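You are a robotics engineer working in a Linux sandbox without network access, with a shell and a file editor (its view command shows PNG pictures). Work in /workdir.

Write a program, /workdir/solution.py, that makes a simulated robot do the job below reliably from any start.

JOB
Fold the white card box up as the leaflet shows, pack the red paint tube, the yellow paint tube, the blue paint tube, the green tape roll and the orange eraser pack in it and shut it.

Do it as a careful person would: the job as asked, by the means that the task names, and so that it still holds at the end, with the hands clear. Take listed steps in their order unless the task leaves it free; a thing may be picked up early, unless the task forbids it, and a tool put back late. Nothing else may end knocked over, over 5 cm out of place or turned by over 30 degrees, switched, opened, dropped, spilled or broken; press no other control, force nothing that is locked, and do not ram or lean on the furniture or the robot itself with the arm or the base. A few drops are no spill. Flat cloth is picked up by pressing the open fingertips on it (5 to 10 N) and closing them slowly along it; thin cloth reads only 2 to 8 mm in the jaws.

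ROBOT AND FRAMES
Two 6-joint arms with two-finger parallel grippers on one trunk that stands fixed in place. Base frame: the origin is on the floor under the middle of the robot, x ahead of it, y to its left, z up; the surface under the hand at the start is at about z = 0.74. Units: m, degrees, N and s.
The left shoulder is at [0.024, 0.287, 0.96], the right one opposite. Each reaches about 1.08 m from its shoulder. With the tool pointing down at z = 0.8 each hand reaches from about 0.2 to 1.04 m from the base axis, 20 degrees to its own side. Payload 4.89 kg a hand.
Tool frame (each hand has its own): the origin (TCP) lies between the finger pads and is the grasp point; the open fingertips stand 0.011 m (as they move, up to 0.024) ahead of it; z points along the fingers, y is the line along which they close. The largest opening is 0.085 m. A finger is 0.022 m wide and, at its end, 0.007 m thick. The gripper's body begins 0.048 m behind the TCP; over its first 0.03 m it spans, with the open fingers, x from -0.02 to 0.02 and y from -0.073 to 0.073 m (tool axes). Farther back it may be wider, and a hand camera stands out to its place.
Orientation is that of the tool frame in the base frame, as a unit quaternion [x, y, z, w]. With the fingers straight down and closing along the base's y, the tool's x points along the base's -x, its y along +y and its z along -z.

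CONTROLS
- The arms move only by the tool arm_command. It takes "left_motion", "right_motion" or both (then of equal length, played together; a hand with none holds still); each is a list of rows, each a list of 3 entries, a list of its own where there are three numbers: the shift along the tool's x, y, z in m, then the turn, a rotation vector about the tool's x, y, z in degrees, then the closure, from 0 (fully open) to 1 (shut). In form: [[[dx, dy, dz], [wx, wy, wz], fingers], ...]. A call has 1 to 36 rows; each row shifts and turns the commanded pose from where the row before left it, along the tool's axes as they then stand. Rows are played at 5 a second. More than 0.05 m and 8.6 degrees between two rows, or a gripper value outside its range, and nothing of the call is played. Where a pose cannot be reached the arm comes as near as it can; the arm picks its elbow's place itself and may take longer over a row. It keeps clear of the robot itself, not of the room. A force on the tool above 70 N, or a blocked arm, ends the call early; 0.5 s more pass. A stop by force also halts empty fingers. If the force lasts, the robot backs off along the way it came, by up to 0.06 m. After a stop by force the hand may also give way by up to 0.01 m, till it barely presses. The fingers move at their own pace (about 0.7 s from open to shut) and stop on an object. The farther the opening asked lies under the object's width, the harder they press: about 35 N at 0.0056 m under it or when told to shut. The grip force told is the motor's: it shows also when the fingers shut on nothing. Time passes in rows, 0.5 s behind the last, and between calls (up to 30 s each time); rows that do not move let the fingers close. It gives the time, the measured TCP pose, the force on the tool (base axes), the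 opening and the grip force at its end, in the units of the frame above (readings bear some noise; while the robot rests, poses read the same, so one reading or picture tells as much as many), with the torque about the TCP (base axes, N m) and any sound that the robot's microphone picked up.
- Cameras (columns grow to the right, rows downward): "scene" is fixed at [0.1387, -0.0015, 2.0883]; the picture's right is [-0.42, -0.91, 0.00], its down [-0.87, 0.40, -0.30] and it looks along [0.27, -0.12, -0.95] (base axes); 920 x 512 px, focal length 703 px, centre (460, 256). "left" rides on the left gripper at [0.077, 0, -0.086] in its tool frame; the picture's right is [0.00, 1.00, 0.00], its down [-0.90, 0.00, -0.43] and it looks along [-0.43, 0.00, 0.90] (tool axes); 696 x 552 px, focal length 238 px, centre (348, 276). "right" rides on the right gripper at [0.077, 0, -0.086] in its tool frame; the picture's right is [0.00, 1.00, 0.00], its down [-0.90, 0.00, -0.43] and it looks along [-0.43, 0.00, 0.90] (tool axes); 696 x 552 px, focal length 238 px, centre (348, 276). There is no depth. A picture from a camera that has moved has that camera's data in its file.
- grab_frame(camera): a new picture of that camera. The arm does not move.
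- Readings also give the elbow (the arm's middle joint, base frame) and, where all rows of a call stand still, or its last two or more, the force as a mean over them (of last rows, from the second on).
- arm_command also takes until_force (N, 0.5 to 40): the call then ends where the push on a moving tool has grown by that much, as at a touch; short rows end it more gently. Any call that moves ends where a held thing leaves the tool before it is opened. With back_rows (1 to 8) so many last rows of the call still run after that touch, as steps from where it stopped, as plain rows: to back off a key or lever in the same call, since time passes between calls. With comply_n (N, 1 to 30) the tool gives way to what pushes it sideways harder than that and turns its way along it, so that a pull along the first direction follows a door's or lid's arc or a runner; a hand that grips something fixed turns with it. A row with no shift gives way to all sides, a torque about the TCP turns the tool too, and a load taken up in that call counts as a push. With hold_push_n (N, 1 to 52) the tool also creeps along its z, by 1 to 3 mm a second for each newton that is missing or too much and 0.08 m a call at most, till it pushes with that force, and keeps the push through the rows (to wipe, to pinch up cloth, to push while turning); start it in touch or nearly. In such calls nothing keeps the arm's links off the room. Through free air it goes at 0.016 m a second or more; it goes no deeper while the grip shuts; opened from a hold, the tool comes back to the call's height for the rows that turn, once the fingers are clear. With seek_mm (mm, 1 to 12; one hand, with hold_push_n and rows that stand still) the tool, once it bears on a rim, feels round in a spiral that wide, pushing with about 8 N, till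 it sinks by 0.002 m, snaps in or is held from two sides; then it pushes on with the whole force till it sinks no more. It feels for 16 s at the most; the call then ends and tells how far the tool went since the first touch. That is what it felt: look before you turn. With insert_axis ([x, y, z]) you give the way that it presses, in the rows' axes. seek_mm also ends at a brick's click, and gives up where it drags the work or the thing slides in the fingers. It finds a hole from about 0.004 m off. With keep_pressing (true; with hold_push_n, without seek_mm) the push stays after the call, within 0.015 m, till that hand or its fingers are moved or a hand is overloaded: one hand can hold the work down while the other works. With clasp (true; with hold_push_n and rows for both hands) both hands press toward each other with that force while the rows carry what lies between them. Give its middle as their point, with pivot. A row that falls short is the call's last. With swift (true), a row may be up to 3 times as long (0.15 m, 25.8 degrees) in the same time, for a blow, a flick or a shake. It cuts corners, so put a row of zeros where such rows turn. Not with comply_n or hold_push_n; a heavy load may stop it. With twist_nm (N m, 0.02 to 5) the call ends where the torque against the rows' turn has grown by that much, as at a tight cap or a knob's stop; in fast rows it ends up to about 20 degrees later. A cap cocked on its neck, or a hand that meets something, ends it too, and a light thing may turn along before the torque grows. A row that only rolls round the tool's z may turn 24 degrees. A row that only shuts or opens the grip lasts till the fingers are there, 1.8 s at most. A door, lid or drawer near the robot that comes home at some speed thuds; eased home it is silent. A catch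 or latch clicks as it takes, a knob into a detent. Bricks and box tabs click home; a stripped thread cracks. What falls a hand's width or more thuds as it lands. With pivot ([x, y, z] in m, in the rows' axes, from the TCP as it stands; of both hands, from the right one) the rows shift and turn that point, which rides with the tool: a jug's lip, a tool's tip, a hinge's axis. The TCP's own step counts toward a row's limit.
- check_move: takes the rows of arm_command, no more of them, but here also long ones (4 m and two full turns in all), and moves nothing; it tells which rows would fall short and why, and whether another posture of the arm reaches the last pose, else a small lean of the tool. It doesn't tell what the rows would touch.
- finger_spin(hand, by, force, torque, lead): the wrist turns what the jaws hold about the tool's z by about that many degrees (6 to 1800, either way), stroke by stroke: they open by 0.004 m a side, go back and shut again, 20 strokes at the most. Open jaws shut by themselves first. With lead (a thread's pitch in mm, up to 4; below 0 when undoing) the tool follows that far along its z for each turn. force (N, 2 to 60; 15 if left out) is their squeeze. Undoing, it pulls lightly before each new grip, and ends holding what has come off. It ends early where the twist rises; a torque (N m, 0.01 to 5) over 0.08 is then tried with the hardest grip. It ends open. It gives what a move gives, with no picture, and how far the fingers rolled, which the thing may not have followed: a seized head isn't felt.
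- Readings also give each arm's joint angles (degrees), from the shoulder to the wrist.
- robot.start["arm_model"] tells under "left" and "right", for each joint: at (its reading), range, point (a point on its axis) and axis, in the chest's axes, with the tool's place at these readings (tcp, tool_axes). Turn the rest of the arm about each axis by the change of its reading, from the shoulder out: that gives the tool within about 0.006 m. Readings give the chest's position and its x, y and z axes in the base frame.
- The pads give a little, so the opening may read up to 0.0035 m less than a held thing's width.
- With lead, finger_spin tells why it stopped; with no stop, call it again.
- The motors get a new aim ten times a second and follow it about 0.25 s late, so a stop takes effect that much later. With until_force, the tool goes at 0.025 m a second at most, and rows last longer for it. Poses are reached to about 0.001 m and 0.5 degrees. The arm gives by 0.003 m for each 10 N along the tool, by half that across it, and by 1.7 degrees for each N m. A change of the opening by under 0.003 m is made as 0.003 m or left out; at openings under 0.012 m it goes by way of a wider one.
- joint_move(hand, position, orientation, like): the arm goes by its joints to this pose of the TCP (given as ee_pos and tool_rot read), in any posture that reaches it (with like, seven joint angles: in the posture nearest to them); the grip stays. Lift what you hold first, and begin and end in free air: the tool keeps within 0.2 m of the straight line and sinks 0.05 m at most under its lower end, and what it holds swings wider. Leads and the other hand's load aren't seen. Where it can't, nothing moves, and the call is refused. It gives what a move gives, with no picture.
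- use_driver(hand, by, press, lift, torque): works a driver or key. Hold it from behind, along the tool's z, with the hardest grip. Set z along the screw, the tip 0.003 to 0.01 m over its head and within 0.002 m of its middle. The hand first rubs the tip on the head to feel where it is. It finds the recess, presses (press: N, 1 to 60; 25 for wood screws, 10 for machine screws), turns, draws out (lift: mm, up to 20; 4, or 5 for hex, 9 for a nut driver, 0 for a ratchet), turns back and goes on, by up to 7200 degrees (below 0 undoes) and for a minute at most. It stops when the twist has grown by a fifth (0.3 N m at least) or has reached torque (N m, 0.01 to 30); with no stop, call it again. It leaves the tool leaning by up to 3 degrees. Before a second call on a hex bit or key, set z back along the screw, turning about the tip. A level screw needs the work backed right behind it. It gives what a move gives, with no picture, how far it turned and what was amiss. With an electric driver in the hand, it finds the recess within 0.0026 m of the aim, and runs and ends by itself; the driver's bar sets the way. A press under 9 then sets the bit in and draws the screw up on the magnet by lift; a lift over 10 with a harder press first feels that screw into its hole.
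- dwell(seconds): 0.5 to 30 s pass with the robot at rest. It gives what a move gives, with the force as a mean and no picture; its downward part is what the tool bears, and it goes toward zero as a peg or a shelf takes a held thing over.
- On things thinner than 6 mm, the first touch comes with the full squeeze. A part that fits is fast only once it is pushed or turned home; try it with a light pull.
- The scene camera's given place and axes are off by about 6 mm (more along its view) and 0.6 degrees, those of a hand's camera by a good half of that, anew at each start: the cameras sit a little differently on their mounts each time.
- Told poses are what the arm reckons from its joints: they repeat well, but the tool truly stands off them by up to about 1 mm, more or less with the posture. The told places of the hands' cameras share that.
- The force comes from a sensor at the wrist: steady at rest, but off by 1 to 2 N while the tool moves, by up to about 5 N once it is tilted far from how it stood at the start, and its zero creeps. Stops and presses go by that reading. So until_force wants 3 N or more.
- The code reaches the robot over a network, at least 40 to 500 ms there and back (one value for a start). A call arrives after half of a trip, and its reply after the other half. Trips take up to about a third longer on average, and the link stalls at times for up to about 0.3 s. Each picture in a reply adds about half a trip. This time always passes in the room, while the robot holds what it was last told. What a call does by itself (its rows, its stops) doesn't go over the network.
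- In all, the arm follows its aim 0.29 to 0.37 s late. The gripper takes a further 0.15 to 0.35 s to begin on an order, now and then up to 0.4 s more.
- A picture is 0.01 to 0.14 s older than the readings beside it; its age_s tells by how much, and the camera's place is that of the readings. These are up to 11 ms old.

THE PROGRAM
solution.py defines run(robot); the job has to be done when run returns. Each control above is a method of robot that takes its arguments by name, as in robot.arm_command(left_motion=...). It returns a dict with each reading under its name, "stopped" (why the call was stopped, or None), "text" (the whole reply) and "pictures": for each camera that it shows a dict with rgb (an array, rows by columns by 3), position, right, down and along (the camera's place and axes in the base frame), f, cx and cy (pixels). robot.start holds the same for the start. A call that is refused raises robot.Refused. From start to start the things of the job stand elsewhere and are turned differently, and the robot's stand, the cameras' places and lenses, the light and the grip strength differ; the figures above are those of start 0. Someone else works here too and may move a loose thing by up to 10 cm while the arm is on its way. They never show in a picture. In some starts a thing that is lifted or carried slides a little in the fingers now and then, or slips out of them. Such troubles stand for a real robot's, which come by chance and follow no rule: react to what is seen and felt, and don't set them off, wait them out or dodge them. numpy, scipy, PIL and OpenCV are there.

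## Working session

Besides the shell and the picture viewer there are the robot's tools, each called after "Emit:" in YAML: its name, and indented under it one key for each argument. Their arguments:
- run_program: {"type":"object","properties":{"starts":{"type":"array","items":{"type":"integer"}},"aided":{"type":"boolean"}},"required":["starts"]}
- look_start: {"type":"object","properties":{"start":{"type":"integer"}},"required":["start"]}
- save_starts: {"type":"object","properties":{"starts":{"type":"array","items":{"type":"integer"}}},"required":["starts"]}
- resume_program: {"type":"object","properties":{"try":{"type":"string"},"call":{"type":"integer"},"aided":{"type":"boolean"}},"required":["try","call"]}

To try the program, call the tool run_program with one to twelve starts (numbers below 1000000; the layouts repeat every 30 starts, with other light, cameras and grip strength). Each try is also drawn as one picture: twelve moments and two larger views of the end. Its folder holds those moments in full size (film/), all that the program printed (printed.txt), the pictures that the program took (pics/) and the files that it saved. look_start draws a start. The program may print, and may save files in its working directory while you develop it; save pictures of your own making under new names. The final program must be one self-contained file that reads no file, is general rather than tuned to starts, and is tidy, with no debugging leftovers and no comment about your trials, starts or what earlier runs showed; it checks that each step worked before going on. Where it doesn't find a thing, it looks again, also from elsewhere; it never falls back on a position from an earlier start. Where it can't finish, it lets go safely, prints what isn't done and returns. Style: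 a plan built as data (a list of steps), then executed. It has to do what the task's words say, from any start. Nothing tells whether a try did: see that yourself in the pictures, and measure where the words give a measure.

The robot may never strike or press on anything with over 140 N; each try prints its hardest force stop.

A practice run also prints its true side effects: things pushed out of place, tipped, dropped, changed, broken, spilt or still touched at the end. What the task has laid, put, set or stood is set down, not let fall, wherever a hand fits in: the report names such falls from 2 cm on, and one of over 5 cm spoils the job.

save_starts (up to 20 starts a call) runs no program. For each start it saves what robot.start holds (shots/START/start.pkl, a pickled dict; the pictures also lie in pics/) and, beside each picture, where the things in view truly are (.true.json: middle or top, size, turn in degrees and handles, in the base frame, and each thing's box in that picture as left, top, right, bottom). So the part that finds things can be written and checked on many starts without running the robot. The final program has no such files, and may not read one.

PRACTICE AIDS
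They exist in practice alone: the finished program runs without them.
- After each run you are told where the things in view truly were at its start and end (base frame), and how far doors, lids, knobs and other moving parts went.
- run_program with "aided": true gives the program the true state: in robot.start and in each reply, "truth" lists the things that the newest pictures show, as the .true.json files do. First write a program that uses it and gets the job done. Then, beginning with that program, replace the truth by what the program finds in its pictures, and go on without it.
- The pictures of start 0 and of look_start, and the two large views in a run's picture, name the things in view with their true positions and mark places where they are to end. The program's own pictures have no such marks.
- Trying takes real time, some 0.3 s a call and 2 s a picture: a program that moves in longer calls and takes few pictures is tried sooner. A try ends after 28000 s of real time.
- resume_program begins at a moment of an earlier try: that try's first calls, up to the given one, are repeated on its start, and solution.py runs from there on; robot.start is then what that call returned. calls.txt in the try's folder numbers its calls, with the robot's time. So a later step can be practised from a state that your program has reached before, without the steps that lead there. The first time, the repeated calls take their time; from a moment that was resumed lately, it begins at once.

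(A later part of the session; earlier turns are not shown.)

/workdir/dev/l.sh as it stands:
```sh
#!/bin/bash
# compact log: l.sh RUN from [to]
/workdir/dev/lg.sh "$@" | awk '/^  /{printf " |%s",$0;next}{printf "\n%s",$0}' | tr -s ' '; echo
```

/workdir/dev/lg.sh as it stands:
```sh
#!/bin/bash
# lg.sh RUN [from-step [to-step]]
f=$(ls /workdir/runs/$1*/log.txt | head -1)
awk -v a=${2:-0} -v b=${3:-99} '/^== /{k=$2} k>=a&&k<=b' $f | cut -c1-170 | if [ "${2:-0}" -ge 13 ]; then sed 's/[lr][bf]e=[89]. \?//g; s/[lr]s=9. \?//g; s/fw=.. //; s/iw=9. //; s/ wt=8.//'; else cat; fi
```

```bash
cd /workdir; ls runs | tail -12; dev/l.sh 061_start10 12 24
```

```text
059_start6
060_start0
060_start10
060_start13
060_start16
060_start21
060_start8
061_start0
061_start10
061_start16
061_start21
062_start16

== 12 clear the way for the lid @call 190 t=372 | red (660.8 364.3 294.0) 0.43 true (-1.5 0.9 0.0) z0 tilt0 | yel (526.8 365.3 238.0) 0.39 true (-2.1 0.1 0.0) z0 tilt0 | blu (755.8 455.3 268.0) 0.52 true (-1.8 3.1 4.0) z0 tilt0 | gre (633.8 -183.7 0.0) 0.94 true (0.2 1.7 0.0) z0 tilt0 | ora (504.8 -181.7 88.0) 0.49 true (1.7 -0.1 2.0) z0 tilt0
== 13 square the tray up @call 196 t=380
[199] sight n112/133 eig23 bare0.00 bloat0.37 rms0.40 | true (0.7 0.9 -0.1) fw=89 iw=96 lbe=95 lfe=90 ls=89 rbe=93 rfe=90 rs=90 wt=83
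[202] pinch l tip(0.7 -65.9 29.2) e(0.8 0.1 -0.7) F(0.4 0.0 0.7) w9.7
[206] sight n120/133 eig27 bare0.00 bloat0.53 rms0.42 | true (1.1 -0.0 0.2) fw=89 iw=96 lbe=95 lfe=90 ls=89 rbe=93 rfe=90 rs=90 wt=82
== 14 stand the back wall and the lid up @call 206 t=403
[209] sight n82/108 eig22 bare0.00 bloat0.43 rms0.28 | true (-1.1 -0.8 0.2) fw=89 iw=96 lbe=95 lfe=90 rbe=93 rfe=90 rs=90 wt=82
[212] hold left l tip(56.8 -17.0 8.7) e(0.4 0.7 11.1) F(0.1 -1.6 31.7) w0.0
[214] sight n76/108 eig22 bare0.00 bloat0.26 rms0.25 | true (-1.6 -0.9 0.1) fw=89 iw=96 lbe=95 lfe=90 rbe=93 rfe=90 rs=90 wt=82
[218] feel 3.5 r tip(50.7 289.3 1.5) e(-1.2 3.3 2.0) F(-0.5 15.5 0.1) w0.0
[218] hinge [ 52. 113.6 1.5]
[219] first r tip(51.3 265.9 82.7) e(-0.5 1.7 4.1) F(0.7 10.3 4.9) w0.0 | true (-1.6 -0.9 0.1) fw=89 iw=96 lfe=90 lf=4 rbe=93 rfe=90 rs=90 wt=82
[223] back | true (-1.6 -0.9 0.1) bw=22 fw=89 iw=96 lfe=90 lf=1 rbe=93 rfe=90 rs=90 wt=82
[226] astride r tip(32.0 87.6 156.4) e(0.0 -2.4 1.2) F(0.2 0.7 -0.4) w19.1 | true (-1.6 -0.9 0.1) fw=89 iw=96 l=58 lf=2 rbe=93 rfe=90 rs=90 wt=82
[227] taken r tip(31.6 88.5 156.9) e(-0.3 -1.6 1.7) F(0.7 1.7 -0.3) w3.3 | true (-1.6 -0.9 0.1) fw=89 iw=96 l=59 lf=-7 rbe=93 rfe=90 rs=90 wt=82
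[229] r tip(31.6 39.5 158.9) e(-0.4 -1.9 1.2) F(-0.2 2.0 -0.2) w3.3 | true (-1.6 -0.9 0.1) bw=61 fw=89 iw=96 l=53 lf=-11 rbe=93 rfe=90 rs=90 wt=82
== 15 fold the lid's left wing @call 230 t=466
[235] over l tip(-82.7 74.1 127.0) e(-12.0 0.7 -0.9) F(-38.8 -1.0 -1.3) w0.0 r tip(45.1 90.0 156.6) e(12.4 0.5 1.8) F(39.1 0.8 1.9) w7.7 | true (46.5 -41.8 13.1) tilt2 bw=32 lbe=95 llw=2 ls=89 l=48 lf=12 rbe=93 rs=90
[237] resistance 1.4 | true (2.5 -38.9 1.1) tilt1 bw=36 lbe=94 ls=89 l=44 lf=9 rbe=93 rs=90
== 16 fold the lid's right wing @call 237 t=488
[241] taken l tip(-32.0 88.8 155.9) e(-0.1 -1.2 0.7) F(0.2 -2.8 1.1) w3.3 | true (0.5 -35.9 0.1) tilt1 bw=36 lbe=94 ls=89 l=45 lf=8 rbe=93 rs=90
[246] over r tip(71.5 73.4 128.3) e(1.2 0.0 0.3) F(3.9 -2.6 -0.5) w0.0 l tip(-33.7 91.3 155.9) e(-1.6 1.1 0.8) F(-3.6 2.2 1.0) w3.3 | true (-1.5 -28.9 1.1) tilt1 bw=34 lbe=94 ls=89 l=50 lf=6 rbe=93 rlw=165 rs=90
[248] resistance 3.1 | true (-0.5 -26.9 0.1) bw=35 lbe=94 ls=89 l=50 lf=5 rbe=93 rlw=97 rs=90
== 17 fold the lid's flap @call 248 t=518
[253] hold right r tip(-9.1 -18.1 8.6) e(0.1 0.6 11.1) F(2.0 -4.9 27.0) w0.0
[255] taken l tip(-32.3 90.3 178.9) e(-0.4 0.3 -0.3) F(-2.3 -0.3 1.7) w2.9 | true (-0.5 -26.9 0.1) bw=38 fw=89 iw=96 lbe=94 lf=5 rbe=93 rfe=90 rs=90 wt=82
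[257] twist l tip(-30.6 146.0 143.7) e(1.1 -4.0 -5.6) F(2.0 -14.3 -6.2) w7.3 | true (-1.5 -19.9 -0.9) bw=40 fw=89 iw=96 l=11 lf=96 rbe=93 rfe=90 rs=90 wt=82
[258] released | true (-1.5 -20.9 -0.9) bw=28 fw=89 iw=96 lbe=94 ls=89 rbe=93 rfe=90 rs=90 wt=82
== 18 pack the red paint tube @call 259 t=548 | red 120 (661.8 364.3 294.0) 0.54 true (-1.9 -0.0 0.0) z0 tilt0 | red 58 (661.8 364.3 294.0) 0.65 true (-1.9 -0.0 0.0) z0 tilt0
[269] gripped l tip(-308.3 180.0 1.3) e(-0.1 -0.0 0.1) F(0.7 -0.4 1.2) w24.4 5.8 | red (661.8 364.3 294.0) 0.65 true (-1.9 -0.0 0.0) z0 tilt0
[270] lifted l tip(-308.3 179.8 37.7) e(0.1 -0.2 0.5) F(0.4 -0.2 -0.2) w24.4 None | red (661.8 364.3 294.0) 0.65 true (-1.9 -0.0 0.0) z36 tilt1
[271] carried l tip(-179.6 0.2 35.4) e(0.5 0.1 -0.7) F(0.4 0.4 0.0) w24.4 None | red (481.4 236.4 359.9) 0.65 true (-1.4 -0.4 0.1) z31 tilt3
[273] carried l tip(-60.6 21.8 71.5) e(0.6 -0.2 -0.6) F(0.6 0.3 0.4) w24.4 None | red (503.1 117.4 359.9) 0.65 true (-1.1 -0.4 0.1) z67 tilt3
[275] sight n70/76 eig11 bare0.00 bloat1.28 rms0.20 | true (1.1 -1.6 0.1) bw=28 fw=89 iw=96 lbe=94 lfe=90 ls=89 l=20 wt=82
[276] carried l tip(-61.5 0.2 72.7) e(-0.6 0.4 0.6) F(0.8 0.0 0.3) w24.4 None | red (460.7 119.0 358.9) 0.65 true (-0.8 1.0 1.1) z68 tilt4
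[277] down l tip(-60.9 0.3 4.9) e(0.1 0.3 -0.2) F(0.8 -0.2 0.7) w24.4 None | red (460.7 119.0 358.9) 0.65 true (-1.7 -0.1 1.1) z3 tilt1 | red put (461.7 121.0 0.0) 0.56 true (-2.7 -0.0 0.0) z3 tilt0
== 19 pack the yellow paint tube @call 281 t=584 | yel 120 (525.8 365.3 236.0) 0.47 true (-2.6 0.9 2.0) z0 tilt0 | yel 58 (525.8 364.3 236.0) 0.49 true (-3.5 0.3 2.0) z0 tilt0
[292] gripped l tip(-307.1 60.6 1.6) e(0.0 0.0 0.0) F(0.7 0.0 1.3) w24.9 7.2 | yel (525.8 364.3 236.0) 0.49 true (-3.5 0.3 2.0) z0 tilt0
[293] lifted l tip(-307.1 60.7 38.1) e(-0.0 0.1 0.5) F(0.5 -0.3 0.1) w24.9 None | yel (525.8 364.3 236.0) 0.49 true (-3.5 0.3 2.0) z36 tilt0
[294] carried l tip(-180.8 -0.8 36.0) e(-0.7 -0.8 -0.2) F(0.2 -0.1 0.7) w24.9 None | yel (462.9 238.0 358.9) 0.49 true (2.1 1.0 -177.9) z34 tilt0
[296] carried l tip(-27.2 21.8 72.9) e(0.8 -0.2 0.7) F(0.1 0.0 0.3) w24.9 None | yel (482.1 85.6 358.9) 0.49 true (2.9 -0.6 -178.9) z71 tilt0
[298] sight n78/80 eig15 bare0.00 bloat1.37 rms0.22 | true (0.7 -1.0 0.0) bw=28 fw=89 iw=96 lbe=94 lfe=90 ls=89 l=20 rbe=93 wt=82
[299] carried l tip(-28.3 0.2 71.7) e(-0.3 0.1 -0.5) F(0.6 -0.2 0.9) w24.9 None | yel (459.6 87.7 359.0) 0.49 true (3.4 0.3 -178.0) z70 tilt0
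[300] down l tip(-27.7 0.6 5.4) e(0.3 0.5 0.2) F(0.6 0.0 0.9) w24.9 None | yel (459.6 87.7 359.0) 0.49 true (4.4 -0.6 -178.0) z3 tilt0 | yel put (466.6 86.7 182.0) 0.18 true (2.6 -0.4 -1.0) z3 tilt0
== 20 pack the blue paint tube @call 304 t=620 | blu 120 (757.8 454.3 272.0) 0.45 true (-2.6 1.3 0.0) z0 tilt0 | blu 58 (758.8 453.3 272.0) 0.47 true (-3.7 0.3 0.0) z0 tilt0
[315] gripped l tip(-399.2 292.5 2.1) e(0.0 -0.1 0.0) F(0.5 -0.3 1.6) w24.9 6.5 | blu (758.8 453.3 272.0) 0.47 true (-3.7 0.3 1.0) z0 tilt0
[316] lifted l tip(-399.2 292.9 37.6) e(-0.0 0.3 -0.5) F(0.1 0.1 0.2) w24.9 None | blu (758.8 453.3 272.0) 0.47 true (-3.7 0.3 1.0) z36 tilt0
[317] carried l tip(-180.7 -1.0 35.8) e(-0.7 -1.1 -0.4) F(0.5 0.3 0.6) w24.9 None | blu (462.3 239.7 359.0) 0.47 true (2.6 0.4 -180.0) z34 tilt0
[319] carried l tip(61.2 21.7 71.9) e(0.3 -0.4 -0.3) F(0.0 0.0 0.4) w24.9 None | blu (479.9 -1.7 359.0) 0.47 true (3.1 -0.3 -180.0) z69 tilt1
[321] sight n72/72 eig13 bare0.00 bloat1.52 rms0.23 | true (-0.1 -1.2 0.0) bw=28 fw=89 iw=96 l=20 rbe=93 rfe=90 rlw=97 rs=90 wt=82
[322] carried l tip(60.9 -0.2 72.3) e(-0.1 -0.2 0.1) F(0.7 0.3 0.8) w24.9 None | blu (458.2 -2.1 359.0) 0.47 true (2.8 0.2 -179.0) z70 tilt0
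[323] down l tip(61.0 0.2 5.3) e(0.1 0.2 0.1) F(0.3 0.5 0.8) w24.9 None | blu (458.2 -2.1 359.0) 0.47 true (3.8 0.2 -179.0) z3 tilt1 | blu put (460.2 -3.1 178.0) 0.38 true (-1.8 -0.2 1.0) z3 tilt0
== 21 pack the green tape roll @call 327 t=659 | gre 120 (633.8 -182.7 0.0) 0.95 true (0.2 0.7 0.0) z0 tilt0 | gre 58 (632.8 -183.7 0.0) 0.91 true (1.2 1.7 0.0) z0 tilt0
[338] gripped r tip(239.6 177.8 0.7) e(0.1 0.0 0.5) F(0.5 0.8 0.4) w47.5 17.9 | gre (632.8 -183.7 0.0) 0.91 true (1.2 -0.3 0.0) z0 tilt0
[339] lifted r tip(239.3 178.9 35.4) e(-0.1 1.1 -0.8) F(0.2 0.6 -0.2) w47.5 None | gre (632.8 -183.7 0.0) 0.91 true (2.2 -0.3 0.0) z35 tilt0
[340] carried r tip(179.2 -0.4 36.8) e(-0.8 -0.4 0.1) F(0.5 1.4 0.1) w47.5 None | gre (456.0 -121.1 269.0) 0.91 true (-2.1 -0.1 0.0) z36 tilt0
[342] carried r tip(15.9 21.1 72.5) e(-0.5 -0.9 -0.2) F(0.9 0.7 -0.2) w47.5 None | gre (480.9 42.0 269.0) 0.91 true (-2.0 -1.0 0.0) z72 tilt1
[344] sight n60/62 eig5 bare0.00 bloat1.73 rms0.21 | true (-0.6 -3.0 0.3) bw=28 fw=89 iw=96 lbe=94 l=20 rbe=93 rfe=90 rs=90 wt=82
[345] carried r tip(16.5 32.7 72.9) e(-0.0 -0.4 0.2) F(0.4 0.5 -0.3) w47.5 None | gre (493.6 40.1 268.7) 0.91 true (-0.8 -0.6 0.0) z72 tilt0
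[346] down r tip(16.9 33.2 6.0) e(0.4 0.1 0.3) F(0.1 0.7 0.1) w47.5 None | gre (493.6 40.1 268.7) 0.91 true (-0.9 0.4 0.0) z5 tilt1 | gre put (493.6 41.1 0.0) 0.96 true (0.4 -0.1 0.0) z3 tilt0
== 22 pack the orange eraser pack @call 350 t=696 | ora 120 (505.8 -180.7 90.0) 0.92 true (0.7 0.8 0.0) z0 tilt0 | ora 58 (504.8 -179.7 90.0) 0.88 true (-0.3 -0.2 0.0) z0 tilt0
[361] gripped r tip(236.2 49.0 2.0) e(0.0 -0.1 0.1) F(0.6 1.1 0.6) w35.6 17.7 | ora (504.8 -179.7 90.0) 0.88 true (-0.3 -0.2 0.0) z0 tilt0
[362] lifted r tip(236.4 48.8 38.1) e(0.2 -0.4 0.2) F(0.2 0.9 -1.0) w35.6 None | ora (504.8 -179.7 90.0) 0.88 true (-0.3 0.8 0.0) z36 tilt1
[363] carried r tip(179.6 -0.2 36.3) e(-0.5 -0.2 -0.2) F(0.7 0.9 -0.4) w35.6 None | ora (457.0 -122.6 268.7) 0.88 true (0.4 0.0 0.3) z34 tilt0
[365] carried r tip(16.1 22.8 72.8) e(-0.2 0.8 0.3) F(0.7 0.7 0.0) w35.6 None | ora (482.6 40.4 268.7) 0.88 true (0.4 0.4 -0.7) z67 tilt1
[367] sight n58/59 eig5 bare0.00 bloat1.69 rms0.18 | true (-1.0 -2.9 0.2) bw=28 fw=89 iw=96 lbe=94 l=20 rbe=93 rfe=90 rs=90 wt=82
[368] carried r tip(17.0 -25.0 72.6) e(0.6 0.1 0.1) F(0.3 1.1 -0.5) w35.6 None | ora (435.5 41.0 268.8) 0.88 true (1.0 0.5 0.2) z67 tilt0
[369] !! stopped in row 12 (right hand): the force on the tool changed by as much as was asked; the commanded pose now lies on the row's line, as far along as 
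[369] down r tip(16.5 -24.8 8.5) e(0.0 0.0 0.0) F(0.4 1.0 0.4) w35.6 stopped in row 12 (right hand): the force on the tool changed by as much as was asked; the commanded | ora (435.5 41.0 268.8) 0.88 true (-0.0 0.5 0.2) z3 tilt0 | ora put (435.5 42.0 90.0) 0.61 true (-1.0 -0.5 -1.0) z3 tilt0
== 23 check that all five things are in the box @call 373 t=732
[377] sight n76/80 eig15 bare0.00 bloat2.07 rms0.15 | true (-0.1 -1.3 0.1) bw=28 lbe=94 l=20 lf=55 rbe=93 rlw=97 rs=90 wt=82 | red (461.3 125.8 -2.0) 0.50 true (-2.3 -0.9 0.0) z3 tilt0 | yel None 0.11 true | blu (460.3 -3.2 178.0) 0.27 true (-1.7 -0.2 1.0) z3 tilt0 | gre (493.3 40.8 0.0) 0.91 true (0.7 0.2 0.0) z3 tilt0 | ora (433.3 64.8 164.0) 0.31 true (-9.1 22.2 -75.0) z3 tilt0 | yel (462.3 82.8 188.0) 0.18 true (-2.1 -2.9 -7.0) z3 tilt0
== 24 shut the lid @call 383 t=747
[387] sight n80/80 eig15 bare0.00 bloat2.07 rms0.20 | true (-0.5 -2.2 0.2) bw=28 lbe=94 ls=89 l=20 lf=55 rbe=93 rlw=97 wt=82
[390] sight n58/61 eig12 bare0.00 bloat0.82 rms0.27 | true (-0.6 -1.3 0.3) fw=89 iw=96 lbe=94 lfe=90 ls=89 lf=55 rlw=97 rs=90 wt=82
[393] hold left l tip(-78.6 -65.5 53.3) e(-0.2 2.4 10.5) F(0.8 -1.2 34.7) w0.0
[395] sight n55/60 eig10 bare0.00 bloat0.95 rms0.16 | true (-0.6 -2.4 0.3) bw=28 fw=91 iw=86 lbe=94 lfe=90 ls=90 rfe=90 rlw=97 wt=93
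[398] !! stopped in row 22 (right hand): the force on the tool passed its limit at 86 N (the readings are from after the stop); the commanded pose is now the m 
[398] FAILED a move was stopped: stopped in row 22 (right hand): the force on the tool passed its limit at 86 N (the readings are from after the stop); the commanded pose
[404] sight n74/80 eig13 bare0.00 bloat1.46 rms0.18 | true (0.2 -1.8 -0.1) bw=25 lbe=94 ls=90 l=30 lf=55 rbe=93 rlw=97 wt=94
[407] sight n55/60 eig11 bare0.00 bloat0.80 rms0.27 | true (-0.5 -1.5 -0.1) fw=89 iw=86 lfe=90 ls=90 lf=55 rbe=93 rlw=97 rs=91 wt=94
[409] FAILED the holding hand met no card
[414] sight n74/80 eig13 bare0.00 bloat1.26 rms0.18 | true (-0.2 -1.6 0.0) bw=25 lbe=94 lfe=90 ls=90 l=30 lf=55 rlw=97 wt=94
[417] sight n54/60 eig11 bare0.00 bloat0.85 rms0.20 | true (-0.5 -1.5 -0.1) fw=89 iw=86 lfe=90 ls=90 lf=55 rbe=93 rlw=97 rs=91 wt=94
[419] FAILED the holding hand met no card
[424] sight n74/80 eig13 bare0.00 bloat1.36 rms0.21 | true (0.1 -1.7 -0.0) bw=25 lbe=94 lfe=90 ls=90 l=30 lf=55 rlw=97 wt=94
[427] sight n46/61 eig10 bare0.00 bloat-0.04 rms0.28 | true (-0.5 -0.6 -0.2) fw=89 iw=86 lfe=90 ls=90 lf=55 rbe=93 rlw=97 rs=91 wt=94
[429] FAILED the holding hand met no card
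```

```bash
cd /workdir; dev/l.sh 061_start21 13 17;  dev/l.sh 061_start21 24 24
```

```text
== 13 square the tray up @call 283 t=603
[286] sight n126/134 eig29 bare0.00 bloat0.30 rms0.43 | true (0.3 0.4 0.5) 
[289] pinch l tip(1.0 -65.6 29.5) e(1.0 0.2 -0.4) F(-0.5 -0.9 0.7) w9.6
[294] sight n124/135 eig28 bare0.00 bloat1.04 rms0.59 | true (-0.1 -1.1 0.3) 
== 14 stand the back wall and the lid up @call 294 t=629
[297] sight n91/111 eig29 bare0.00 bloat0.71 rms0.32 | true (-1.3 -1.0 -0.4) 
[300] hold left l tip(57.1 -18.1 9.2) e(-0.1 1.0 11.6) F(1.1 -3.7 30.9) w0.0
[302] sight n81/111 eig22 bare0.00 bloat0.45 rms0.29 | true (-1.6 -1.0 -0.4) 
[306] feel 3.5 r tip(52.0 288.8 0.0) e(0.0 3.1 0.5) F(-2.7 12.0 -0.2) w0.0
[306] hinge [ 52. 113.4 1.5]
[307] first r tip(52.5 264.6 79.1) e(0.5 0.8 0.5) F(0.4 2.8 0.0) w0.0 | true (-1.6 -1.0 -0.4) bw=5 lf=3
[311] back | true (-1.6 -1.0 -0.4) bw=23 lf=1
[314] astride r tip(32.9 89.9 154.9) e(0.8 -0.3 -0.3) F(0.6 -0.4 -0.1) w19.5 | true (-1.6 -1.0 -0.4) l=52 lf=2
[315] taken r tip(32.3 90.3 155.4) e(0.3 0.3 0.2) F(-0.2 0.3 0.1) w3.2 | true (-1.6 -1.0 -0.4) l=53 lf=-5
[317] r tip(31.7 42.0 157.7) e(-0.3 0.6 0.0) F(-0.6 1.6 0.8) w3.8 | true (-1.6 0.0 -0.4) l=47 lf=-9
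== 15 fold the lid's left wing @call 318 t=696
[323] over l tip(-78.2 72.8 130.2) e(-8.4 -0.6 2.0) F(-30.6 -4.8 2.7) w0.0 r tip(43.0 92.9 153.8) e(10.5 3.0 -1.1) F(32.7 3.0 -1.6) w9.3 | true (43.2 -28.3 16.6) bw=38 llw=2 l=47 lf=11 
[325] resistance 7.4 | true (8.2 -35.1 3.6) bw=41 llw=7 l=40 lf=9 
== 16 fold the lid's right wing @call 325 t=719
[329] taken l tip(-31.7 89.8 154.8) e(0.3 -0.2 -0.3) F(1.9 1.6 0.4) w3.2 | true (0.3 -21.0 0.6) bw=41 l=45 lf=4 
[334] over r tip(79.4 73.0 129.4) e(9.5 -0.4 1.2) F(32.3 -4.4 3.0) w0.0 l tip(-43.0 92.2 154.0) e(-10.6 2.1 -0.9) F(-31.0 3.1 0.1) w9.3 | true (-43.8 -26.7 -15.4) bw=40 l=45 lf=10 rlw=2 
[336] resistance 6.3 | true (-8.8 -33.9 -3.4) bw=41 l=40 lf=9 rlw=8 
== 17 fold the lid's flap @call 336 t=752
[341] hold right r tip(-9.0 -17.9 8.6) e(-1.3 1.1 11.0) F(0.3 -4.9 29.7) w0.0
[343] taken l tip(-32.5 89.9 179.6) e(-0.6 -0.0 0.4) F(1.7 -0.0 -0.3) w3.2 | true (-2.7 -23.0 -0.4) bw=44 lf=4
[345] twist l tip(-31.6 147.1 145.7) e(0.2 -3.0 -3.7) F(5.0 -13.4 -6.6) w8.3 | true (-2.7 -19.0 -0.4) bw=40 l=12 lf=93
[346] released | true (-2.7 -19.0 -1.4) bw=31 lf=54

== 24 shut the lid @call 468 t=1010
[472] sight n80/80 eig15 bare0.00 bloat1.26 rms0.25 | true (-0.8 -3.0 -0.4) bw=30 l=20 lf=54
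[475] sight n60/60 eig13 bare0.00 bloat0.77 rms0.14 | true (-1.1 -2.4 -0.4) lf=54
[478] hold left l tip(-79.2 -65.5 53.3) e(-0.6 1.9 10.6) F(-0.7 -2.4 34.1) w0.0
[480] sight n58/61 eig11 bare0.00 bloat0.57 rms0.20 | true (-1.3 -3.2 -0.4) bw=30 iw=85 lf=54 wt=94
[483] lid over r tip(-0.3 -30.9 97.8) e(-0.4 -0.2 0.3) F(0.3 -0.3 0.9) w0.0 | true (-1.3 -3.2 -0.4) iw=85 llw=-1 l=72 lf=54 wt=94
[484] astride r tip(-0.3 -40.4 92.5) e(-0.4 0.3 -0.1) F(0.1 -0.2 0.5) w49.9 | true (-1.3 -3.2 -0.4) iw=85 llw=-1 l=74 lf=54 wt=94
[487] backstop l tip(-17.5 82.2 25.7) e(0.3 0.8 0.1) F(0.5 2.6 -0.6) w0.0 | true (-1.3 -3.2 -1.4) bw=82 iw=85 l=71 lf=54 wt=94
[488] in r tip(-0.6 -30.7 60.0) e(-0.5 -0.9 0.7) F(-0.9 -3.5 2.2) w50.6 | true (-1.3 -4.2 -0.4) bw=80 iw=85 l=87 lf=96 wt=94
[490] pressed r tip(-0.7 -36.4 53.8) e(-0.6 2.0 4.7) F(1.4 2.3 11.6) w51.2 | true (-1.3 -5.2 -0.4) bw=83 iw=88 l=94 lf=84 wt=91
[493] clear | true (-1.2 -8.2 -0.4) bw=46 iw=88 llw=-1 l=56 lf=57 rlw=-1 wt=91
[497] shut 1.0 1.0 | true (-1.2 -7.2 -0.4) bw=12 iw=88 l=95 lf=97 rlw=-1 rs=89 wt=91
[497] shut 1.0 0.0118737025 | true (-1.2 -7.2 -0.4) bw=12 iw=88 l=95 lf=97 rlw=-1 rs=89 wt=91
[497] FAILED the lid has sprung open
[502] sight n80/80 eig15 bare0.00 bloat2.09 rms0.20 | true (-1.6 -3.6 -0.5) bw=29 llw=-1 ls=89 l=55 lf=57 rlw=-1 wt=91
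[505] sight n60/60 eig13 bare0.00 bloat1.20 rms0.18 | true (-1.4 -2.8 -0.5) iw=88 llw=-1 ls=89 l=55 lf=57 rlw=-1 wt=91
[508] hold left l tip(-79.1 -65.6 53.6) e(-0.0 2.5 10.7) F(0.2 -1.2 33.7) w0.0
[510] sight n58/60 eig11 bare0.00 bloat1.37 rms0.29 | true (-1.2 -4.0 -0.4) iw=88 llw=-1 ls=89 lf=57 wt=91
[513] lid over r tip(-0.4 -29.9 97.8) e(-0.5 0.8 0.3) F(-0.5 -0.5 -0.1) w0.0 | true (-1.2 -4.0 -0.4) iw=85 llw=-1 l=91 lf=57 wt=94
[514] astride r tip(-0.3 -40.6 92.8) e(-0.3 0.1 0.2) F(-0.9 -2.3 1.3) w49.9 | true (-1.2 -4.0 -0.4) iw=85 llw=-1 l=111 lf=85 wt=94
[517] backstop l tip(-17.3 81.6 25.3) e(0.6 0.1 -0.3) F(-0.1 5.5 0.1) w0.0 | true (5.1 -26.9 -4.4) bw=11 iw=85 llw=-1 l=118 lf=92 wt=94
[518] in r tip(-0.8 -29.8 60.8) e(-0.8 0.2 1.1) F(-0.1 -2.8 3.4) w52.8 | true (6.0 -18.9 -3.4) iw=85 llw=-1 l=136 lf=97 wt=94
[520] pressed r tip(-1.6 -38.4 55.2) e(-1.6 -0.3 6.6) F(1.8 -11.3 17.3) w48.6 | true (6.0 -16.9 -3.4) iw=85 llw=-2 l=136 lf=127 wt=94
[523] clear | true (6.9 -10.9 -3.4) iw=85 llw=-2 l=83 lf=74 rlw=-2 wt=94
[527] shut 1.0 1.0 | true (6.9 -10.9 -3.4) bw=6 l=94 lf=95 rlw=-2 wt=94
[527] shut 1.0 0.69998723 | true (6.9 -10.9 -3.4) bw=6 l=94 lf=95 rlw=-2 wt=94
```

```bash
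cd /workdir; for r in 052 053; do f=$(ls runs/${r}*/log.txt | head -1); cut -c1-200 $f | sed 's/[lr][bf]e=[89]. \?//g; s/[lr]s=[89]. \?//g; s/fw=.. //; s/iw=9. //; s/ wt=8.//' | awk '/^  /{printf " |%s",$0;next}{printf "\n%s",$0}' | tr -s ' ' | head -30; done; grep -h "closing\|gripped" runs/06[012]*/log.txt | awk '{print $2,$(NF-1),$NF}' | grep -v " 0.0$" | tr '\n' ';'; grep -n "finger_force" -r runs/061_start21/calls.txt | head -3; head -c 600 runs/061_start21/calls.txt
```

```text
== 13 stand the back wall and the lid up @call 126 t=274
[129] sight n95/119 eig28 bare0.00 bloat0.26 rms0.24 | true (0.3 -0.4 0.4) 
[132] hold left l tip(56.7 -17.7 8.6) e(0.7 0.3 11.2) F(0.9 -4.2 28.5) w0.0
[134] sight n86/119 eig23 bare0.00 bloat0.42 rms0.31 | true (0.2 -0.7 0.4) 
[138] feel 3.5 r tip(51.9 289.7 -0.1) e(0.0 3.9 0.4) F(-0.8 11.8 -0.5) w0.0
[138] hinge [ 52. 114.2 1.5]
[139] first r tip(52.4 267.7 80.7) e(0.5 3.0 2.1) F(0.2 6.8 1.9) w0.0 | true (0.2 -0.7 0.4) bw=2 l=27 lf=4
[143] back | true (0.2 -0.7 0.4) bw=24 lf=1
[146] astride r tip(33.0 90.4 154.1) e(0.9 0.4 -1.1) F(0.2 0.2 0.2) w19.2 | true (0.2 -0.7 0.4) bw=58 l=29 lf=2
[147] taken r tip(31.6 90.5 155.6) e(-0.3 0.5 0.4) F(0.9 0.5 0.4) w3.2 | true (0.2 -0.7 0.4) bw=61 l=29
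[148] (70, 95) r tip(31.6 74.4 157.7) e(-0.3 -0.1 0.4) F(2.6 1.8 -0.7) w3.2 [ 0.3 -0.1 0.3] | true (0.2 -0.7 0.4) bw=69 l=27
[149] (80, 98) r tip(31.7 60.9 158.7) e(-0.1 -0.1 0.1) F(0.1 1.3 -0.6) w3.2 [ 0.1 -0.2 0.3] | true (0.2 -0.7 0.4) bw=78 l=21
[150] (90, 102) r tip(31.7 46.0 157.9) e(-0.1 0.6 -0.1) F(3.6 2.7 -3.6) w3.2 [ 0.2 -0.2 0.3] | true (0.2 -0.7 0.4) bw=86 l=18 lf=-1
[151] (97, 102) r tip(31.7 40.7 157.8) e(-0.2 0.6 0.2) F(2.8 3.0 -2.5) w3.2 [ 0.2 -0.4 0.3] | true (0.2 -0.7 0.4) bw=90 l=14 lf=-2
[153] r tip(31.6 90.1 156.6) e(-0.5 0.1 1.5) F(0.8 -0.4 3.5) w3.2 | true (0.2 -0.7 0.4) bw=63 l=26
== 14 fold the lid's left wing @call 153 t=335
[157] 43.0 l tip(-118.7 85.9 128.3) e(0.7 1.7 0.3) F(-0.0 7.0 0.6) w0.0 r tip(30.6 87.8 156.0) e(-1.3 -1.9 0.9) F(-0.9 -5.3 3.7) w3.5 | true (4.2 -6.7 3.4) bw=62 llw=12 l=26 lf=2 
[158] 86.0 l tip(-104.0 68.7 128.4) e(-1.0 1.8 0.4) F(-7.3 6.1 1.6) w0.0 r tip(33.7 87.9 155.1) e(1.8 -1.7 -0.0) F(7.9 -5.5 1.6) w4.6 | true (10.2 -10.7 4.4) bw=60 llw=71 l=28 lf=3 
[159] 129.0 l tip(-88.8 62.5 128.1) e(-0.8 -0.4 0.1) F(-6.2 0.6 -0.2) w0.0 r tip(33.4 89.8 155.8) e(1.4 -0.1 0.6) F(6.6 -1.2 2.0) w3.2 | true (3.2 -4.7 0.4) bw=61 llw=121 l=27 lf=2 
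[160] 172.0 l tip(-71.0 72.7 127.3) e(-0.5 -0.8 -0.7) F(-2.8 -3.0 0.1) w0.0 r tip(32.7 90.7 156.0) e(0.7 0.6 0.8) F(4.1 1.7 1.5) w3.2 | true (0.2 -0.7 -0.6) bw=61 llw=162 l=28 lf=1
[163] resistance 2.2 | true (-0.8 -0.7 -0.6) bw=62 llw=96 l=27 
== 15 fold the lid's right wing @call 163 t=359
[167] taken l tip(-32.1 89.9 154.8) e(-0.0 -0.1 -0.3) F(-1.9 2.0 0.3) w3.2 | true (0.2 -1.7 0.4) bw=62 llw=96 l=28 
[171] 43.0 r tip(118.9 85.2 129.0) e(-0.5 1.1 1.0) F(0.3 5.5 0.3) w0.0 l tip(-31.2 87.3 155.2) e(0.8 -2.3 0.1) F(0.8 -4.6 2.7) w3.5 | true (-3.8 -5.7 -3.6) bw=64 llw=96 l=24 lf=2 rlw=11 
[172] 86.0 r tip(104.6 68.2 129.8) e(1.6 1.3 1.8) F(7.0 5.7 0.8) w0.0 l tip(-33.2 87.3 154.8) e(-1.2 -2.2 -0.3) F(-5.9 -5.6 1.6) w3.8 | true (-8.8 -8.8 -4.6) bw=63 llw=96 l=26 lf=2 rlw=71 
[173] 129.0 r tip(89.3 62.0 129.0) e(1.5 -0.8 1.0) F(6.7 -0.6 0.2) w0.0 l tip(-33.9 89.3 155.3) e(-1.8 -0.5 0.2) F(-6.1 -0.5 2.0) w3.2 | true (-3.8 -2.7 -0.6) bw=63 llw=96 l=26 lf=1 rlw=120 
[174] 172.0 r tip(70.6 72.0 128.2) e(0.3 -1.5 0.2) F(4.1 -3.3 -0.6) w0.0 l tip(-33.2 90.6 155.4) e(-1.1 0.5 0.3) F(-3.3 2.3 1.2) w3.2 | true (-0.8 1.3 0.4) bw=63 llw=96 l=26 rlw=163
[177] resistance 2.7 | true (0.2 0.3 0.4) bw=65 llw=96 l=25 rlw=97 
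== 16 fold the lid's flap @call 177 t=393

== 16 fold the lid's flap @call 177 t=393
[182] hold right r tip(-9.1 -17.8 8.3) e(-0.5 1.2 10.9) F(-0.4 -4.1 29.9) w0.0
[184] taken l tip(-31.6 89.6 179.7) e(0.4 -0.4 0.5) F(0.1 0.5 0.2) w2.8 | true (0.2 0.3 0.4) bw=69 llw=96 l=20 lf=1
[185] twist l tip(-31.6 136.3 167.0) e(0.4 0.0 -0.2) F(-0.5 -2.5 0.2) w2.8 | true (0.2 1.3 0.4) bw=53 llw=96 l=18 lf=33
[186] twist l tip(-31.6 152.7 155.7) e(0.3 -0.5 0.9) F(0.0 -1.1 0.8) w2.8 | true (0.2 1.3 0.4) bw=47 llw=96 l=16 lf=66
[187] twist l tip(-31.7 150.3 150.9) e(0.2 0.2 0.9) F(1.3 -0.6 2.7) w2.8 | true (0.2 1.3 0.4) bw=46 llw=96 l=17 lf=101
[189] released | true (0.2 1.3 -0.6) bw=46 lf=59 | true (1.2 0.3 -0.6) bw=46 llw=96 l=15 lf=59 rlw=97
[193] sight n66/80 eig13 bare0.00 bloat0.25 rms0.25 | true (-0.7 -1.2 -0.9) bw=46 llw=96 l=15 lf=59 rlw=97gripped w46.8 19.3;gripped w35.3 21.0;gripped w24.4 9.2;gripped w24.9 7.9;gripped w47.5 17.8;gripped w46.9 17.6;gripped w35.6 17.6;gripped w47.6 18.8;gripped w35.5 11.7;closing -0.1) w26.1;closing 0.0) w21.8;closing 0.2) w17.9;closing -0.1) w14.8;closing -0.2) w12.1;closing 0.0) w9.7;gripped w47.5 17.3;closing 0.1) w25.9;closing -0.4) w22.0;closing 0.1) w18.0;closing 0.0) w15.1;closing -0.1) w11.9;closing -0.4) w8.3;gripped w24.3 8.7;gripped w25.0 7.5;gripped w46.7 18.0;gripped w35.2 16.9;closing -0.9) w26.2;closing -0.5) w22.4;closing -0.4) w17.9;closing -0.9) w15.4;closing -0.7) w12.2;closing -0.1) w8.3;gripped w47.9 17.6;gripped w35.7 15.3;closing 0.1) w25.9;closing -0.4) w22.0;closing -0.7) w17.8;closing -0.7) w14.7;closing -0.4) w11.9;closing -0.5) w8.4;gripped w24.1 9.1;gripped w24.8 11.8;gripped w46.8 19.4;closing 1.5) w24.8;closing -1.1) w23.0;closing -4.8) w21.2;closing -7.1) w16.9;closing -0.6) w12.2;closing -0.7) w10.1;gripped w24.4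 8.5;gripped w46.4 17.9;gripped w35.6 17.7;closing 3.3) w26.8;closing -0.3) w23.1;closing -5.7) w22.0;closing -7.1) w18.7;closing -6.6) w14.7;closing -5.9) w11.7;gripped w24.4 5.8;gripped w24.9 7.2;gripped w24.9 6.5;gripped w47.5 17.9;gripped w35.6 17.7;gripped w24.8 5.3;closing 3.4) w28.1;closing -0.6) w23.8;closing -2.4) w22.0;closing -5.3) w21.2;closing -7.6) w19.4;closing -7.6) w18.7;gripped w24.0 5.6;gripped w25.0 7.8;gripped w25.0 8.2;gripped w47.7 15.7;gripped w24.3 9.0;gripped w35.5 15.4;closing 1.2) w25.9;closing -3.6) w23.0;closing -7.9) w21.8;closing -7.8) w17.9;closing -8.2) w14.1;closing -7.0) w12.5;gripped w25.0 7.2;gripped w25.0 7.6;gripped w25.0 7.5;gripped w25.0 7.7;gripped w48.0 17.9;gripped w35.5 16.5;closing w26.6 4.1;closing w25.6 9.6;closing w22.3 12.9;closing w19.1 12.3;closing w15.8 13.3;closing w11.2 4.5;closing w9.4 10.0;1 3.5 s arm_command
2 4.8 s dwell
3 5.2 s grab_frame
4 6.8 s dwell
5 7.1 s grab_frame
6 11.2 s arm_command
7 12.5 s dwell
8 12.8 s grab_frame
9 16.6 s arm_command
10 17.9 s dwell
11 18.2 s grab_frame
12 22.0 s arm_command
13 23.3 s dwell
14 23.6 s grab_frame
15 28.5 s arm_command
16 29.8 s dwell
17 30.1 s grab_frame
18 33.5 s arm_command
19 34.8 s dwell
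20 35.1 s grab_frame
21 38.5 s arm_command
22 39.8 s dwell
23 40.1 s grab_frame
24 44.8 s arm_command
25 46.1 s dwell
26 46.4 s grab_frame
27 47.9 s dwell
28 48.2 s grab_frame
29 55.5 s arm_command
30 56.9 s arm_command
31 58.2 s dwell
32 58.5 
```

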